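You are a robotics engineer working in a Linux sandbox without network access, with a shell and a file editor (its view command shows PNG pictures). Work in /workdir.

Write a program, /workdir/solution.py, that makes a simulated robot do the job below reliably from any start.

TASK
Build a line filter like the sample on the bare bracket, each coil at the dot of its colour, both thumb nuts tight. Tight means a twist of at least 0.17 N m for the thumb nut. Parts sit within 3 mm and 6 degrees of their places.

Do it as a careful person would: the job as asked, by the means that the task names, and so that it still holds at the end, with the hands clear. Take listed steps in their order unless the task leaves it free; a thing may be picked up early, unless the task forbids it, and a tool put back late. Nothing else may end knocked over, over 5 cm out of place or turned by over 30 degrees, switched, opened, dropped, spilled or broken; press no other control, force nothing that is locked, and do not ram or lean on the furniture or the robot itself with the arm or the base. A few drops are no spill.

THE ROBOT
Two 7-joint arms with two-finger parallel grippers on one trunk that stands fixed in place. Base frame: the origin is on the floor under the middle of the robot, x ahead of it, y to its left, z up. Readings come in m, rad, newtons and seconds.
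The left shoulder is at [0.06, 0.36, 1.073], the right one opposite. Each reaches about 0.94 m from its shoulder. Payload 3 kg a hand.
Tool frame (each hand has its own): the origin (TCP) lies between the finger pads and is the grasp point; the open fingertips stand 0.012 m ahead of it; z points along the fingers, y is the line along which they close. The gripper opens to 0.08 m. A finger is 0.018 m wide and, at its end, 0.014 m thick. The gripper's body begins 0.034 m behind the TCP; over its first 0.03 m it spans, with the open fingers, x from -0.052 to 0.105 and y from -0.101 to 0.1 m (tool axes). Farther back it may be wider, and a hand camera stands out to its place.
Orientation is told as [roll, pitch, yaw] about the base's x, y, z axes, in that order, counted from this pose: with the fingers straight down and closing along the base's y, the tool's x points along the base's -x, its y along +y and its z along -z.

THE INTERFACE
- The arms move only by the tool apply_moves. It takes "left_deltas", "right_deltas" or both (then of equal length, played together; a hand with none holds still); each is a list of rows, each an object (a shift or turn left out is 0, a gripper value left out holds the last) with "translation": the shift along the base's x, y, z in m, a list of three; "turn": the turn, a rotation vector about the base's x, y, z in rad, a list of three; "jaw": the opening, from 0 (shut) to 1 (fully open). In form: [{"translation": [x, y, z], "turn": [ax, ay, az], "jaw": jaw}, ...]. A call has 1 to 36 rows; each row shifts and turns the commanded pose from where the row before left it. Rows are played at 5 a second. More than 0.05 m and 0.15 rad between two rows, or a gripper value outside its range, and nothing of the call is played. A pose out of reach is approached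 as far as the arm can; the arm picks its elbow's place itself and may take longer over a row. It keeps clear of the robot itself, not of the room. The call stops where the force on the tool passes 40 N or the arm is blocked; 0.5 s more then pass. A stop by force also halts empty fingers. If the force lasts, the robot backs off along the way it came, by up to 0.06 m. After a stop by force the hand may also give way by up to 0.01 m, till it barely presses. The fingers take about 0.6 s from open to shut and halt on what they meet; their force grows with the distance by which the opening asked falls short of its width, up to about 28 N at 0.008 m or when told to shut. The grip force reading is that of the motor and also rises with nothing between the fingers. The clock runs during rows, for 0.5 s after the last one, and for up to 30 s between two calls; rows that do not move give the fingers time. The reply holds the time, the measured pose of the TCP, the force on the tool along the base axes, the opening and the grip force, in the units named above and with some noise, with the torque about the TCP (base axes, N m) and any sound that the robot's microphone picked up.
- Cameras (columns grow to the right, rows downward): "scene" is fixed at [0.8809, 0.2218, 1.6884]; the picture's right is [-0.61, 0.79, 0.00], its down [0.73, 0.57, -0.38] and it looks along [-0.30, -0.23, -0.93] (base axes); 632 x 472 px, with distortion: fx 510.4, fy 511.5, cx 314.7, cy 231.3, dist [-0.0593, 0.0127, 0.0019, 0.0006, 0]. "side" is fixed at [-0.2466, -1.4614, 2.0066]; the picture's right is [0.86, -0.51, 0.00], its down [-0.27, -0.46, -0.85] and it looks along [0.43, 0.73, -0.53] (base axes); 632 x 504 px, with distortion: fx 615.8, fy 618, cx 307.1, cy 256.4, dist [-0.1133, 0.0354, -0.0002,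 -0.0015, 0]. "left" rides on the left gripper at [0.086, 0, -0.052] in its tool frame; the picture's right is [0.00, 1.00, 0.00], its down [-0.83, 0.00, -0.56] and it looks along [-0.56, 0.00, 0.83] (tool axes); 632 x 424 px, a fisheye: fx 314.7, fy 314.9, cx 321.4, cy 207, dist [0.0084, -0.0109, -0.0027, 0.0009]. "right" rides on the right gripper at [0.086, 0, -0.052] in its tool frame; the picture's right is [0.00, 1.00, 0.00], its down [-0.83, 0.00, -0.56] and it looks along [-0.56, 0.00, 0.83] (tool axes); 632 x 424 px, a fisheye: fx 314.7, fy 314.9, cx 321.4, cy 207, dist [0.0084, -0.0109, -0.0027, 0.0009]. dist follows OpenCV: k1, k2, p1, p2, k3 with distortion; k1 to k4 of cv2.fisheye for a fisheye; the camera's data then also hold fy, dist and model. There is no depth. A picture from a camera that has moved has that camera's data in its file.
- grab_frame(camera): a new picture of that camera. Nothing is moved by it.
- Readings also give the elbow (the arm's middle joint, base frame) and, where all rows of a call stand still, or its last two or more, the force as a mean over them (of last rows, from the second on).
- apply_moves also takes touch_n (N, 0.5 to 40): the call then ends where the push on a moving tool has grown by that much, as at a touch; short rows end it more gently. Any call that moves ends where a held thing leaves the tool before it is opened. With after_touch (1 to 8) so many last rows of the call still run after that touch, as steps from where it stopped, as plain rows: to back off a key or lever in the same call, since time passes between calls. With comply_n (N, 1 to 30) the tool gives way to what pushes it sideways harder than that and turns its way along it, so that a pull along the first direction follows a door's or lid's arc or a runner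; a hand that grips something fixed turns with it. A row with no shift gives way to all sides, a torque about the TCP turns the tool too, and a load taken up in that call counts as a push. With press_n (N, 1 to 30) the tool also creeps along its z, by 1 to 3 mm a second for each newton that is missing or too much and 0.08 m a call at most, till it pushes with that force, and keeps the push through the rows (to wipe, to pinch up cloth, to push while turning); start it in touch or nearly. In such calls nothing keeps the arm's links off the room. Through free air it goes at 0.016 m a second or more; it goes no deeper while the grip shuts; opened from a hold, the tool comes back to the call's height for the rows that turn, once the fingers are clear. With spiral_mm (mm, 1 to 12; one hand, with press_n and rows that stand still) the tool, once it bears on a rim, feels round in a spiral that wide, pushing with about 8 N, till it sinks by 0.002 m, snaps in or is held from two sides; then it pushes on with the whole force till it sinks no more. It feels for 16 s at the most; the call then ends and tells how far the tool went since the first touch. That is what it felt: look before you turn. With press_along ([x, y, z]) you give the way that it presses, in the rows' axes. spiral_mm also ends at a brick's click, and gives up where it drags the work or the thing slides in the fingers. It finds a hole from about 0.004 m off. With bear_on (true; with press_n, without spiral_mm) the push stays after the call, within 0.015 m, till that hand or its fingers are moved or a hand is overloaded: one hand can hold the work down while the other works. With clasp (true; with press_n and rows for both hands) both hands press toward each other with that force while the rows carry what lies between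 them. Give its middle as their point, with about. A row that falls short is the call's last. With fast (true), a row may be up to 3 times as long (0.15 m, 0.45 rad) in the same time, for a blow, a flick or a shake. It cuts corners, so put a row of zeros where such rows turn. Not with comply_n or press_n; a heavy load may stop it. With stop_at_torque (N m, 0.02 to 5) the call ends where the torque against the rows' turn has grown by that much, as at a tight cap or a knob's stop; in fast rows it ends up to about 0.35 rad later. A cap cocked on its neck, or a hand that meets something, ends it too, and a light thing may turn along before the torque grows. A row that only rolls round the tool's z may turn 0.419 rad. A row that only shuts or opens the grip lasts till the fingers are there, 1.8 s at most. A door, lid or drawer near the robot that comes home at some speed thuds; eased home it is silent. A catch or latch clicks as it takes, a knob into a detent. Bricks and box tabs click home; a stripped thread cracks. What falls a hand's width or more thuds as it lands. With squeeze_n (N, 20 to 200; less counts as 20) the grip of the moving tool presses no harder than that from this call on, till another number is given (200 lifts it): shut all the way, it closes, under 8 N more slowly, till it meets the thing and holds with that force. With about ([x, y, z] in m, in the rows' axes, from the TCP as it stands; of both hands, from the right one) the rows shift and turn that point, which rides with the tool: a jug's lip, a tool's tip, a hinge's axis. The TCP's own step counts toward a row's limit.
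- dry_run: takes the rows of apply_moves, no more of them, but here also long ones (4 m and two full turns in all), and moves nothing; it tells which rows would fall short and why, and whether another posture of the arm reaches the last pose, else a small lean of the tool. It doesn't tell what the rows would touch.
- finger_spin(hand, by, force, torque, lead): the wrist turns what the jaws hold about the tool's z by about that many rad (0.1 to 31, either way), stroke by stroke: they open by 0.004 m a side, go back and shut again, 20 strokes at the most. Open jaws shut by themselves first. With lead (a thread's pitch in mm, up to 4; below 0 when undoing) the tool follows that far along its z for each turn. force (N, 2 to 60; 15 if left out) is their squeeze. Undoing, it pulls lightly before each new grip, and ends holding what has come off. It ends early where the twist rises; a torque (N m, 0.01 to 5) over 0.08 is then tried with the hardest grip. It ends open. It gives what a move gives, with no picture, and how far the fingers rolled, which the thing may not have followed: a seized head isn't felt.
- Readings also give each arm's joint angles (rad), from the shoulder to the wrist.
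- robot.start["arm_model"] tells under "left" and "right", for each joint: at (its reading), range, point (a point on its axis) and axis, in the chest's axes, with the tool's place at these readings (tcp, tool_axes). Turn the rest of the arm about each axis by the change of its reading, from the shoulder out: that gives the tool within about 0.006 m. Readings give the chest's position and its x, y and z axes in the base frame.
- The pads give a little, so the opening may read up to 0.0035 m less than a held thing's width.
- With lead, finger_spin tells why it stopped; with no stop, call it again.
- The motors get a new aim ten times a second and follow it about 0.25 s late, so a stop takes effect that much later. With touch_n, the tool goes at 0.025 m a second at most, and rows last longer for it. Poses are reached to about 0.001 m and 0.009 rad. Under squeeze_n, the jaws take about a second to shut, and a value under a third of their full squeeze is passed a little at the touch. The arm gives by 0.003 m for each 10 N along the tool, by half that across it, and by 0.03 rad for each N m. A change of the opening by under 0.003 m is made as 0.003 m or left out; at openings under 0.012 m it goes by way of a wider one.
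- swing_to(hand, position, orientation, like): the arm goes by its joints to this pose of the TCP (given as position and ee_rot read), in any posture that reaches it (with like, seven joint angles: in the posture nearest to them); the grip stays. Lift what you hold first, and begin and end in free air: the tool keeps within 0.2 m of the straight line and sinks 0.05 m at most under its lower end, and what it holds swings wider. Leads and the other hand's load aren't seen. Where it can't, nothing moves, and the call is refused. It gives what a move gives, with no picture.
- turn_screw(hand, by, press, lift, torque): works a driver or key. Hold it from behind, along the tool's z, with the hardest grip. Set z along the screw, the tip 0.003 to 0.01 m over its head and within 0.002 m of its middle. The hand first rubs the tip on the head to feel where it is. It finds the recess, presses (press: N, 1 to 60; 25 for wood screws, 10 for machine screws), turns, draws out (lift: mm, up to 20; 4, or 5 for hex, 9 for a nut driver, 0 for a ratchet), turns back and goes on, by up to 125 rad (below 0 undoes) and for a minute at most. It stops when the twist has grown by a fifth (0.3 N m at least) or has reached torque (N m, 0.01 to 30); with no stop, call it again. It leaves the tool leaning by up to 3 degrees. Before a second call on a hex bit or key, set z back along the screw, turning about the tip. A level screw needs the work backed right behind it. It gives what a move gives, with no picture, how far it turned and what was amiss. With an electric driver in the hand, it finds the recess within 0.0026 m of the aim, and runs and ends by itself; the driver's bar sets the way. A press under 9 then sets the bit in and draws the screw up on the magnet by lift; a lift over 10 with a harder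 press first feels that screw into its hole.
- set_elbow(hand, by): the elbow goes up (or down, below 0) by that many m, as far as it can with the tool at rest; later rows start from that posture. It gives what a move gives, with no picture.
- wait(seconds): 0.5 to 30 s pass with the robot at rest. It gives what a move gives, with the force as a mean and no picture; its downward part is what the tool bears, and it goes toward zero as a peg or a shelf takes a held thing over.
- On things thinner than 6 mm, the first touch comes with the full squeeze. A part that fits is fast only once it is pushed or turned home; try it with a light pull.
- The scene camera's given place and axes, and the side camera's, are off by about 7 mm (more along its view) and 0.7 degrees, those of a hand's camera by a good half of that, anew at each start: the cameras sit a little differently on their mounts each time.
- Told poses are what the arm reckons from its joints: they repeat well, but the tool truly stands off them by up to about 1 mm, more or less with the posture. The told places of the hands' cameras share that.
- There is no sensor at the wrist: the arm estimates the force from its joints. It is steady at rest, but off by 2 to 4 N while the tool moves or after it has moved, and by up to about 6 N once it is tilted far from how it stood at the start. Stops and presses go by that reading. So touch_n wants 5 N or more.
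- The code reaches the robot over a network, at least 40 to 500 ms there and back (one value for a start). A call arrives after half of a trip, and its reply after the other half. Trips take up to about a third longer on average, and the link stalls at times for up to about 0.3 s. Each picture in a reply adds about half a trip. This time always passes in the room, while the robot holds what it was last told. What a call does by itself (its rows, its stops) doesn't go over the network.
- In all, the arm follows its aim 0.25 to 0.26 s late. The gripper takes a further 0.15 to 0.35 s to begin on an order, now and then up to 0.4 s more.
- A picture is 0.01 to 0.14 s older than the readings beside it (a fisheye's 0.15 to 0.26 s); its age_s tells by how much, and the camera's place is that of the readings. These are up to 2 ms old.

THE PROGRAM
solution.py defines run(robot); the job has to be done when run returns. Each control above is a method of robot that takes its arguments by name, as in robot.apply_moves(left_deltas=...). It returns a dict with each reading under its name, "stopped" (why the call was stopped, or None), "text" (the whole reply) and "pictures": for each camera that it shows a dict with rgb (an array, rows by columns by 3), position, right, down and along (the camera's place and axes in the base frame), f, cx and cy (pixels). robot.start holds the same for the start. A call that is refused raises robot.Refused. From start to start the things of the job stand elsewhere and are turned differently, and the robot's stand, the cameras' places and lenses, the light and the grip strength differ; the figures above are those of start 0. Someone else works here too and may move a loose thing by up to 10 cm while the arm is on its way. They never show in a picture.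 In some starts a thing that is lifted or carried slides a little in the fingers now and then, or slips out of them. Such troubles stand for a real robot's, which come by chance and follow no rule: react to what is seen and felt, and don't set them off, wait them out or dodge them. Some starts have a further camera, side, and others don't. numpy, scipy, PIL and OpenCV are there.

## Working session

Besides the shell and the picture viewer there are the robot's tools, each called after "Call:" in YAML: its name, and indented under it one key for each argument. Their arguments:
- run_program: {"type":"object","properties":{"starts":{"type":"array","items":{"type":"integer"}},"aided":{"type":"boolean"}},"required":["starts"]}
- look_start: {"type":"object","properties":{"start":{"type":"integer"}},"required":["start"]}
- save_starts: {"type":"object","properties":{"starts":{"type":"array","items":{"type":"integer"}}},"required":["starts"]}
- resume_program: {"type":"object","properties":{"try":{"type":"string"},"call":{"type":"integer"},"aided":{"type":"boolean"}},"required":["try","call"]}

Start 0 reads:
time_s: 0.0
left_position: [0.5126, 0.2721, 1.0486]
left_ee_rot: [0.0, 0.0, -0.002]
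left_ft_force: [0.0, 0.0, 0.0]
left_moment: [0.0, 0.0, 0.0]
left_finger_gap: 0.0799
left_gripper_force: 0.1
left_joint angles: [0.103, -0.234, 0.086, 2.391, 0.024, 0.984, 0.171]
left_elbow: [0.0659, 0.3519, 1.3991]
right_position: [0.4979, -0.1441, 1.027]
right_ee_rot: [0.0, -0.002, -0.002]
right_ft_force: [0.0, 0.0, 0.0]
right_moment: [0.0, 0.0, 0.0]
right_finger_gap: 0.0799
right_gripper_force: 0.1
right_joint angles: [0.356, -0.126, 0.099, 2.334, 0.016, 0.93, 0.447]
right_elbow: [0.0971, -0.3378, 1.3969]
chest position: [0.0001, -0.0001, 1.073]
chest axes: [[1.0, -0.0002, 0.0], [0.0002, 1.0, 0.0], [0.0, 0.0, 1.0]]
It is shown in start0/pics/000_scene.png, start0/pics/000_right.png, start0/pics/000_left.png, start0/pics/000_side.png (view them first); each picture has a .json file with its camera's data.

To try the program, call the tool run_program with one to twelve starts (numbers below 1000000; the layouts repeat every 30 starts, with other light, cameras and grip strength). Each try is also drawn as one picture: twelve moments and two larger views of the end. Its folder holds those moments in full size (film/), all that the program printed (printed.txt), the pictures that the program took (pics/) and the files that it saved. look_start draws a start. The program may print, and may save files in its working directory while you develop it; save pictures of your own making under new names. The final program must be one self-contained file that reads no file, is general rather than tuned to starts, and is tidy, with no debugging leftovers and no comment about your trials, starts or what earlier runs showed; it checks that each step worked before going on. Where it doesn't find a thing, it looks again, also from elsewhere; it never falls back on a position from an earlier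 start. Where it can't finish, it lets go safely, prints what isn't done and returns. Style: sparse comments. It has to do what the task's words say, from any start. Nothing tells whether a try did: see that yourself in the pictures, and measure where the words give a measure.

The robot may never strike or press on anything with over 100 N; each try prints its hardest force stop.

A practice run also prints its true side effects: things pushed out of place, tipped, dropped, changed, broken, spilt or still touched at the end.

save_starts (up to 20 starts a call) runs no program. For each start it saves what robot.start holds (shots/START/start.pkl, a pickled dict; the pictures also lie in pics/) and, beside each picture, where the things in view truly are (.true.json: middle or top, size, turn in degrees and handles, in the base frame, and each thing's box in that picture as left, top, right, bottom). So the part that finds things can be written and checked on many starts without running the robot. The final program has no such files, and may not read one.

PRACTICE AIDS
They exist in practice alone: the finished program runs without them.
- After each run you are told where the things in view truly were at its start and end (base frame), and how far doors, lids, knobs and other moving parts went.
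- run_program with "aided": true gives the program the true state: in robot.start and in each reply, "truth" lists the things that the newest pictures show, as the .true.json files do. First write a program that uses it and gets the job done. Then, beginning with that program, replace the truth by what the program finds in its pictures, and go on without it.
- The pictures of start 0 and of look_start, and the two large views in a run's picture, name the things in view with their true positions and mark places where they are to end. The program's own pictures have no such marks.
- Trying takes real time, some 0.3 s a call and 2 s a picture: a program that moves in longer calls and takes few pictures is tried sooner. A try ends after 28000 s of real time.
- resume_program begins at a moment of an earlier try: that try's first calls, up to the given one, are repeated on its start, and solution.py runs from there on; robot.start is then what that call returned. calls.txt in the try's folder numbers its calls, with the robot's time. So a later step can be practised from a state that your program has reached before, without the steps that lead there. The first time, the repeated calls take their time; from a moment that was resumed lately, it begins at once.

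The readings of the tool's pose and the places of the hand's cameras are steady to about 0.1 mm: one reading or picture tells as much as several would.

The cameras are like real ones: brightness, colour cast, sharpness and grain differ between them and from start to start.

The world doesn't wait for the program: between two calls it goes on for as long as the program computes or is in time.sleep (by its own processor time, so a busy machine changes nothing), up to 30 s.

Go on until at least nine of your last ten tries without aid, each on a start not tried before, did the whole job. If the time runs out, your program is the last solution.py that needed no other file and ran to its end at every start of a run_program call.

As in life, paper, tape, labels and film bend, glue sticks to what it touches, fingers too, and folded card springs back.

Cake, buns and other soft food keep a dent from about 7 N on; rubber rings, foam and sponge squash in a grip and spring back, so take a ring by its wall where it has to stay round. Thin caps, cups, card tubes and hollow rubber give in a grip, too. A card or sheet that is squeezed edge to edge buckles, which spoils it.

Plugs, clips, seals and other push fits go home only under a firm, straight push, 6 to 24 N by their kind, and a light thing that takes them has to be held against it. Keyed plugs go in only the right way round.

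```bash
cd /workdir; ls -laR . | head -50; cat start0/pics/*.json; nproc; free -g; python3 --version
```

```text
.:
total 16
drwxr-xr-x  4 agent agent 4096 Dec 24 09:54 .
drwxr-xr-x 22 root  root  4096 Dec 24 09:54 ..
drwxr-xr-x  2 agent agent 4096 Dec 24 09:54 pics
drwxr-xr-x  3 agent agent 4096 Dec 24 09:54 start0

./pics:
total 8
drwxr-xr-x 2 agent agent 4096 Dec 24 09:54 .
drwxr-xr-x 4 agent agent 4096 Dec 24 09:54 ..

./start0:
total 12
drwxr-xr-x 3 agent agent 4096 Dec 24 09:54 .
drwxr-xr-x 4 agent agent 4096 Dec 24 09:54 ..
drwxr-xr-x 2 agent agent 4096 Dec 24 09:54 pics

./start0/pics:
total 1700
drwxr-xr-x 2 agent agent   4096 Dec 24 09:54 .
drwxr-xr-x 3 agent agent   4096 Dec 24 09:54 ..
-rw-r--r-- 1 agent agent    274 Jan  1  1970 000_left.json
-rw-r--r-- 1 agent agent 411982 Jan  1  1970 000_left.png
-rw-r--r-- 1 agent agent    272 Jan  1  1970 000_right.json
-rw-r--r-- 1 agent agent 437250 Jan  1  1970 000_right.png
-rw-r--r-- 1 agent agent    275 Jan  1  1970 000_scene.json
-rw-r--r-- 1 agent agent 400381 Jan  1  1970 000_scene.png
-rw-r--r-- 1 agent agent    280 Jan  1  1970 000_side.json
-rw-r--r-- 1 agent agent 459656 Jan  1  1970 000_side.png
{"position": [0.4259, 0.2719, 1.1009], "right": [0.0018, 1.0, -0.0004], "down": [0.8266, -0.0013, 0.5627], "along": [0.5627, -0.0013, -0.8266], "f": 314.7, "cx": 321.4, "cy": 207.0, "fy": 314.9, "dist": [0.0084, -0.0109, -0.0027, 0.0009], "model": "fisheye", "age_s": 0.226}{"position": [0.4104, -0.1441, 1.0797], "right": [0.0009, 1.0, 0.0005], "down": [0.8265, -0.0011, 0.563], "along": [0.563, -0.0001, -0.8265], "f": 314.7, "cx": 321.4, "cy": 207.0, "fy": 314.9, "dist": [0.0084, -0.0109, -0.0027, 0.0009], "model": "fisheye", "age_s": 0.188}{"position": [0.8809, 0.2218, 1.6884], "right": [-0.6138, 0.7895, 0.0], "down":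 [0.7318, 0.569, -0.3752], "along": [-0.2962, -0.2303, -0.9269], "f": 510.4, "cx": 314.7, "cy": 231.3, "fy": 511.5, "dist": [-0.0593, 0.0127, 0.0019, 0.0006, 0], "model": "radial", "age_s": 0.107}{"position": [-0.2466, -1.4614, 2.0066], "right": [0.8617, -0.5075, 0.0], "down": [-0.2684, -0.4557, -0.8487], "along": [0.4307, 0.7313, -0.5289], "f": 615.8, "cx": 307.1, "cy": 256.4, "fy": 618.0, "dist": [-0.1133, 0.0354, -0.0002, -0.0015, 0], "model": "radial", "age_s": 0.111}2
               total        used        free      shared  buff/cache   available
Mem:               3           0           3           0           0           3
Swap:              0           0           0
Python 3.13.15
```

View /workdir/start0/pics/000_scene.png

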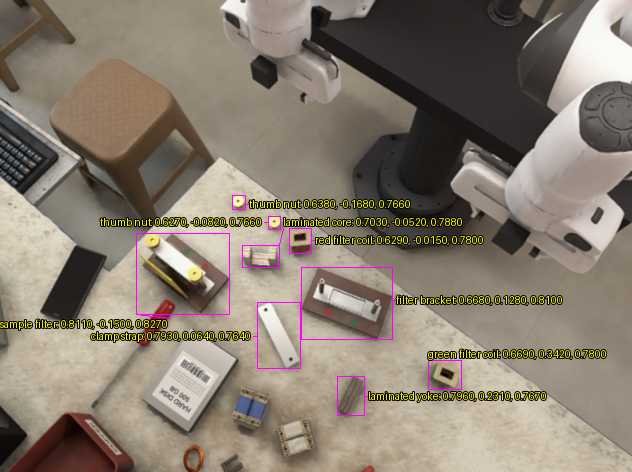

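View /workdir/start0/pics/000_right.png

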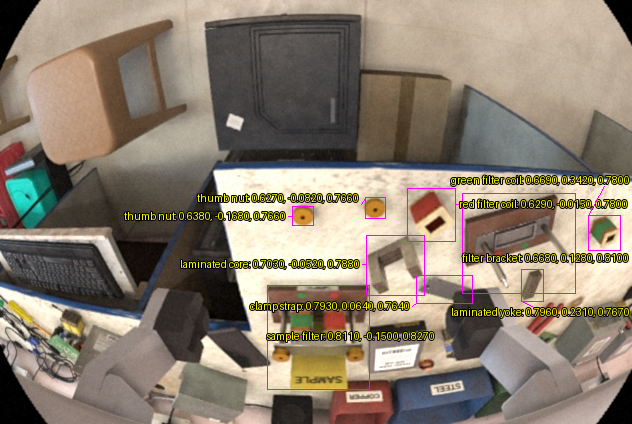

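View /workdir/start0/pics/000_left.png

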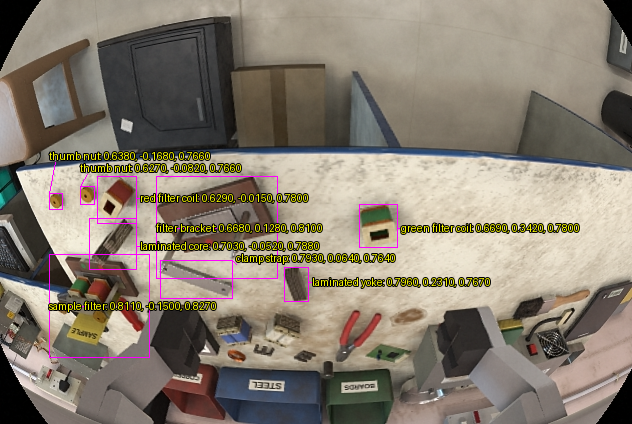

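View /workdir/start0/pics/000_side.png

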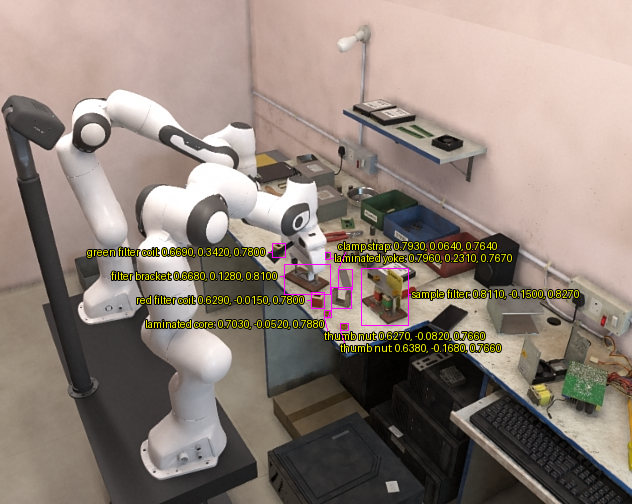

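Call:
save_starts:
  starts: [0,1,2,3,4,5,6,7,8,9,10,11,12,13,14,15,16,17,18,19]

```text
shots/0: start.pkl, pics/000_scene.true.json, pics/000_right.true.json, pics/000_left.true.json, pics/000_side.true.json
shots/1: start.pkl, pics/000_scene.true.json, pics/000_right.true.json, pics/000_left.true.json, pics/000_side.true.json
shots/2: start.pkl, pics/000_scene.true.json, pics/000_right.true.json, pics/000_left.true.json, pics/000_side.true.json
shots/3: start.pkl, pics/000_scene.true.json, pics/000_right.true.json, pics/000_left.true.json, pics/000_side.true.json
shots/4: start.pkl, pics/000_scene.true.json, pics/000_right.true.json, pics/000_left.true.json, pics/000_side.true.json
shots/5: start.pkl, pics/000_scene.true.json, pics/000_right.true.json, pics/000_left.true.json, pics/000_side.true.json
shots/6: start.pkl, pics/000_scene.true.json, pics/000_right.true.json, pics/000_left.true.json, pics/000_side.true.json
shots/7: start.pkl, pics/000_scene.true.json, pics/000_right.true.json, pics/000_left.true.json, pics/000_side.true.json
shots/8: start.pkl, pics/000_scene.true.json, pics/000_right.true.json, pics/000_left.true.json, pics/000_side.true.json
shots/9: start.pkl, pics/000_scene.true.json, pics/000_right.true.json, pics/000_left.true.json, pics/000_side.true.json
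shots/10: start.pkl, pics/000_scene.true.json, pics/000_right.true.json, pics/000_left.true.json, pics/000_side.true.json
shots/11: start.pkl, pics/000_scene.true.json, pics/000_right.true.json, pics/000_left.true.json, pics/000_side.true.json
shots/12: start.pkl, pics/000_scene.true.json, pics/000_right.true.json, pics/000_left.true.json, pics/000_side.true.json
shots/13: start.pkl, pics/000_scene.true.json, pics/000_right.true.json, pics/000_left.true.json, pics/000_side.true.json
shots/14: start.pkl, pics/000_scene.true.json, pics/000_right.true.json, pics/000_left.true.json, pics/000_side.true.json
shots/15: start.pkl, pics/000_scene.true.json, pics/000_right.true.json, pics/000_left.true.json, pics/000_side.true.json
shots/16: start.pkl, pics/000_scene.true.json, pics/000_right.true.json, pics/000_left.true.json, pics/000_side.true.json
shots/17: start.pkl, pics/000_scene.true.json, pics/000_right.true.json, pics/000_left.true.json, pics/000_side.true.json
shots/18: start.pkl, pics/000_scene.true.json, pics/000_right.true.json, pics/000_left.true.json, pics/000_side.true.json
shots/19: start.pkl, pics/000_scene.true.json, pics/000_right.true.json, pics/000_left.true.json, pics/000_side.true.json
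```

Call:
save_starts:
  starts: [20,21,22,23,24,25,26,27,28,29,30,31,32,33,34,35,36,37,38,39]

```text
shots/20: start.pkl, pics/000_scene.true.json, pics/000_right.true.json, pics/000_left.true.json, pics/000_side.true.json
shots/21: start.pkl, pics/000_scene.true.json, pics/000_right.true.json, pics/000_left.true.json, pics/000_side.true.json
shots/22: start.pkl, pics/000_scene.true.json, pics/000_right.true.json, pics/000_left.true.json, pics/000_side.true.json
shots/23: start.pkl, pics/000_scene.true.json, pics/000_right.true.json, pics/000_left.true.json, pics/000_side.true.json
shots/24: start.pkl, pics/000_scene.true.json, pics/000_right.true.json, pics/000_left.true.json, pics/000_side.true.json
shots/25: start.pkl, pics/000_scene.true.json, pics/000_right.true.json, pics/000_left.true.json, pics/000_side.true.json
shots/26: start.pkl, pics/000_scene.true.json, pics/000_right.true.json, pics/000_left.true.json, pics/000_side.true.json
shots/27: start.pkl, pics/000_scene.true.json, pics/000_right.true.json, pics/000_left.true.json, pics/000_side.true.json
shots/28: start.pkl, pics/000_scene.true.json, pics/000_right.true.json, pics/000_left.true.json, pics/000_side.true.json
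shots/29: start.pkl, pics/000_scene.true.json, pics/000_right.true.json, pics/000_left.true.json, pics/000_side.true.json
shots/30: start.pkl, pics/000_scene.true.json, pics/000_right.true.json, pics/000_left.true.json, pics/000_side.true.json
shots/31: start.pkl, pics/000_scene.true.json, pics/000_right.true.json, pics/000_left.true.json, pics/000_side.true.json
shots/32: start.pkl, pics/000_scene.true.json, pics/000_right.true.json, pics/000_left.true.json, pics/000_side.true.json
shots/33: start.pkl, pics/000_scene.true.json, pics/000_right.true.json, pics/000_left.true.json, pics/000_side.true.json
shots/34: start.pkl, pics/000_scene.true.json, pics/000_right.true.json, pics/000_left.true.json, pics/000_side.true.json
shots/35: start.pkl, pics/000_scene.true.json, pics/000_right.true.json, pics/000_left.true.json, pics/000_side.true.json
shots/36: start.pkl, pics/000_scene.true.json, pics/000_right.true.json, pics/000_left.true.json, pics/000_side.true.json
shots/37: start.pkl, pics/000_scene.true.json, pics/000_right.true.json, pics/000_left.true.json, pics/000_side.true.json
shots/38: start.pkl, pics/000_scene.true.json, pics/000_right.true.json, pics/000_left.true.json, pics/000_side.true.json
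shots/39: start.pkl, pics/000_scene.true.json, pics/000_right.true.json, pics/000_left.true.json, pics/000_side.true.json
```

```bash
cd /workdir; ls shots/0 shots/0/pics; cat shots/0/pics/000_scene.true.json; echo; python3 -c "
import pickle
d=pickle.load(open('shots/0/start.pkl','rb'))
for k,v in d.items():
    if k=='pictures':
        for c,p in v.items(): print(c,{a:(b if a!='rgb' else b.shape) for a,b in p.items()})
    else: print(k,repr(v))
"; pip list 2>/dev/null
```

```text
shots/0:
pics
start.pkl

shots/0/pics:
000_left.json
000_left.png
000_left.true.json
000_right.json
000_right.png
000_right.true.json
000_scene.json
000_scene.png
000_scene.true.json
000_side.json
000_side.png
000_side.true.json
{"time_s": 0.0, "things": [{"name": "filter bracket", "centre": [0.668, 0.128, 0.81], "size": [0.15, 0.084, 0.099], "yaw": 106.0, "tilt": 0, "foot_top_z": [0.76, 0.859], "box": [301, 267, 392, 339]}, {"name": "laminated core", "centre": [0.703, -0.052, 0.788], "size": [0.062, 0.022, 0.056], "yaw": -56.0, "tilt": 0, "foot_top_z": [0.76, 0.816], "box": [242, 245, 279, 267]}, {"name": "laminated yoke", "centre": [0.796, 0.231, 0.767], "size": [0.062, 0.022, 0.014], "yaw": 10.0, "tilt": 0, "foot_top_z": [0.76, 0.774], "box": [337, 376, 364, 415]}, {"name": "clamp strap", "centre": [0.793, 0.064, 0.764], "size": [0.122, 0.029, 0.009], "yaw": -114.0, "tilt": 0, "foot_top_z": [0.76, 0.769], "box": [257, 302, 300, 368]}, {"name": "red filter coil", "centre": [0.629, -0.015, 0.78], "size": [0.032, 0.04, 0.04], "yaw": 44.0, "tilt": 0, "foot_top_z": [0.76, 0.8], "box": [289, 228, 311, 253]}, {"name": "green filter coil", "centre": [0.669, 0.342, 0.78], "size": [0.032, 0.04, 0.04], "yaw": 13.0, "tilt": 0, "foot_top_z": [0.76, 0.8], "box": [428, 360, 461, 389]}, {"name": "thumb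 nut", "centre": [0.627, -0.082, 0.766], "size": [0.024, 0.024, 0.013], "yaw": 76.0, "tilt": 0, "foot_top_z": [0.76, 0.773], "box": [268, 216, 280, 229]}, {"name": "thumb nut", "centre": [0.638, -0.168, 0.766], "size": [0.024, 0.024, 0.013], "yaw": 42.0, "tilt": 0, "foot_top_z": [0.76, 0.773], "box": [232, 195, 245, 209]}, {"name": "sample filter", "centre": [0.811, -0.15, 0.827], "size": [0.15, 0.084, 0.135], "yaw": -89.0, "tilt": 0, "foot_top_z": [0.76, 0.895], "box": [136, 233, 229, 314]}]}
stopped None
text 'time_s: 0.0\nleft_position: [0.5126, 0.2721, 1.0486]\nleft_ee_rot: [0.0, 0.0, -0.002]\nleft_ft_force: [0.0, 0.0, 0.0]\nleft_moment: [0.0, 0.0, 0.0]\nleft_finger_gap: 0.0799\nleft_gripper_force: 0.1\nleft_joint angles: [0.103, -0.234, 0.086, 2.391, 0.024, 0.984, 0.171]\nleft_elbow: [0.0659, 0.3519, 1.3991]\nright_position: [0.4979, -0.1441, 1.027]\nright_ee_rot: [0.0, -0.002, -0.002]\nright_ft_force: [0.0, 0.0, 0.0]\nright_moment: [0.0, 0.0, 0.0]\nright_finger_gap: 0.0799\nright_gripper_force: 0.1\nright_joint angles: [0.356, -0.126, 0.099, 2.334, 0.016, 0.93, 0.447]\nright_elbow: [0.0971, -0.3378, 1.3969]\nchest position: [0.0001, -0.0001, 1.073]\nchest axes: [[1.0, -0.0002, 0.0], [0.0002, 1.0, 0.0], [0.0, 0.0, 1.0]]'
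time_s 0.0
left_position [0.5126, 0.2721, 1.0486]
left_ee_rot [0.0, 0.0, -0.002]
left_ft_force [0.0, 0.0, 0.0]
left_moment [0.0, 0.0, 0.0]
left_finger_gap 0.0799
left_gripper_force 0.1
left_joint angles [0.103, -0.234, 0.086, 2.391, 0.024, 0.984, 0.171]
left_elbow [0.0659, 0.3519, 1.3991]
right_position [0.4979, -0.1441, 1.027]
right_ee_rot [0.0, -0.002, -0.002]
right_ft_force [0.0, 0.0, 0.0]
right_moment [0.0, 0.0, 0.0]
right_finger_gap 0.0799
right_gripper_force 0.1
right_joint angles [0.356, -0.126, 0.099, 2.334, 0.016, 0.93, 0.447]
right_elbow [0.0971, -0.3378, 1.3969]
chest position [0.0001, -0.0001, 1.073]
chest axes [[1.0, -0.0002, 0.0], [0.0002, 1.0, 0.0], [0.0, 0.0, 1.0]]
scene {'position': array([0.8809, 0.2218, 1.6884]), 'right': array([-0.6138,  0.7895,  0.    ]), 'down': array([ 0.7318,  0.569 , -0.3752]), 'along': array([-0.2962, -0.2303, -0.9269]), 'f': 510.4, 'cx': 314.7, 'cy': 231.3, 'fy': 511.5, 'dist': array([-0.0593,  0.0127,  0.0019,  0.0006,  0.    ]), 'model': 'radial', 'age_s': 0.107, 'rgb': (472, 632, 3)}
right {'position': array([ 0.4104, -0.1441,  1.0797]), 'right': array([9.e-04, 1.e+00, 5.e-04]), 'down': array([ 0.8265, -0.0011,  0.563 ]), 'along': array([ 5.630e-01, -1.000e-04, -8.265e-01]), 'f': 314.7, 'cx': 321.4, 'cy': 207.0, 'fy': 314.9, 'dist': array([ 0.0084, -0.0109, -0.0027,  0.0009]), 'model': 'fisheye', 'age_s': 0.188, 'rgb': (424, 632, 3)}
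left {'position': array([0.4259, 0.2719, 1.1009]), 'right': array([ 1.8e-03,  1.0e+00, -4.0e-04]), 'down': array([ 0.8266, -0.0013,  0.5627]), 'along': array([ 0.5627, -0.0013, -0.8266]), 'f': 314.7, 'cx': 321.4, 'cy': 207.0, 'fy': 314.9, 'dist': array([ 0.0084, -0.0109, -0.0027,  0.0009]), 'model': 'fisheye', 'age_s': 0.226, 'rgb': (424, 632, 3)}
side {'position': array([-0.2466, -1.4614,  2.0066]), 'right': array([ 0.8617, -0.5075,  0.    ]), 'down': array([-0.2684, -0.4557, -0.8487]), 'along': array([ 0.4307,  0.7313, -0.5289]), 'f': 615.8, 'cx': 307.1, 'cy': 256.4, 'fy': 618.0, 'dist': array([-0.1133,  0.0354, -0.0002, -0.0015,  0.    ]), 'model': 'radial', 'age_s': 0.111, 'rgb': (504, 632, 3)}
arm_model {'left': {'at': [0.10245, -0.2337, 0.08639, 2.3904, 0.02374, 0.98349, 0.17174], 'range': [[-2.86234, 2.86234], [-1.72788, 1.72788], [-2.86234, 2.86234], [0.10472, 3.03687], [-2.86234, 2.86234], [-0.57596, 3.12414], [-3.64774, 2.07694]], 'point': [[0.06, 0.36, 0.0], [0.06, 0.36, 0.0], [-0.0128, 0.3675, 0.3074], [0.066, 0.3522, 0.3264], [0.4257, 0.2873, 0.1826], [0.4257, 0.2873, 0.1826], [0.5124, 0.2722, 0.0756]], 'axis': [[0.0, 0.0, -1.0], [0.1023, 0.9948, 0.0], [0.2303, -0.0237, -0.9728], [0.1853, 0.9825, 0.02], [-0.8204, 0.1435, 0.5536], [0.1724, 0.985, 0.0002], [-0.0006, 0.0, 1.0]], 'slides': [False, False, False, False, False, False, False], 'tcp': [0.5125, 0.2722, -0.0244], 'tool_axes': [[-1.0, 0.0015, -0.0006], [0.0015, 1.0, 0.0], [0.0006, 0.0, -1.0]]}, 'right': {'at': [0.35675, -0.12479, 0.09966, 2.3342, 0.01571, 0.93026, 0.44733], 'range': [[-2.86234, 2.86234], [-1.72788, 1.72788], [-2.86234, 2.86234], [0.10472, 3.03687], [-2.86234, 2.86234], [-0.57596, 3.12414], [-3.64774, 2.07694]], 'point': [[0.06, -0.36, 0.0], [0.06, -0.36, 0.0], [0.0231, -0.3737, 0.3135],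 [0.0966, -0.3376, 0.3238], [0.4184, -0.1821, 0.1609], [0.4184, -0.1821, 0.1609], [0.4979, -0.144, 0.054]], 'axis': [[0.0, 0.0, 1.0], [-0.3493, 0.937, 0.0], [-0.1166, -0.0435, 0.9922], [-0.4401, 0.8979, -0.0124], [0.7239, 0.3466, -0.5965], [-0.4316, 0.902, 0.0002], [0.0012, 0.0008, -1.0]], 'slides': [False, False, False, False, False, False, False], 'tcp': [0.498, -0.144, -0.046], 'tool_axes': [[-1.0, 0.001, -0.0012], [0.001, 1.0, 0.0008], [0.0012, 0.0008, -1.0]]}}
```

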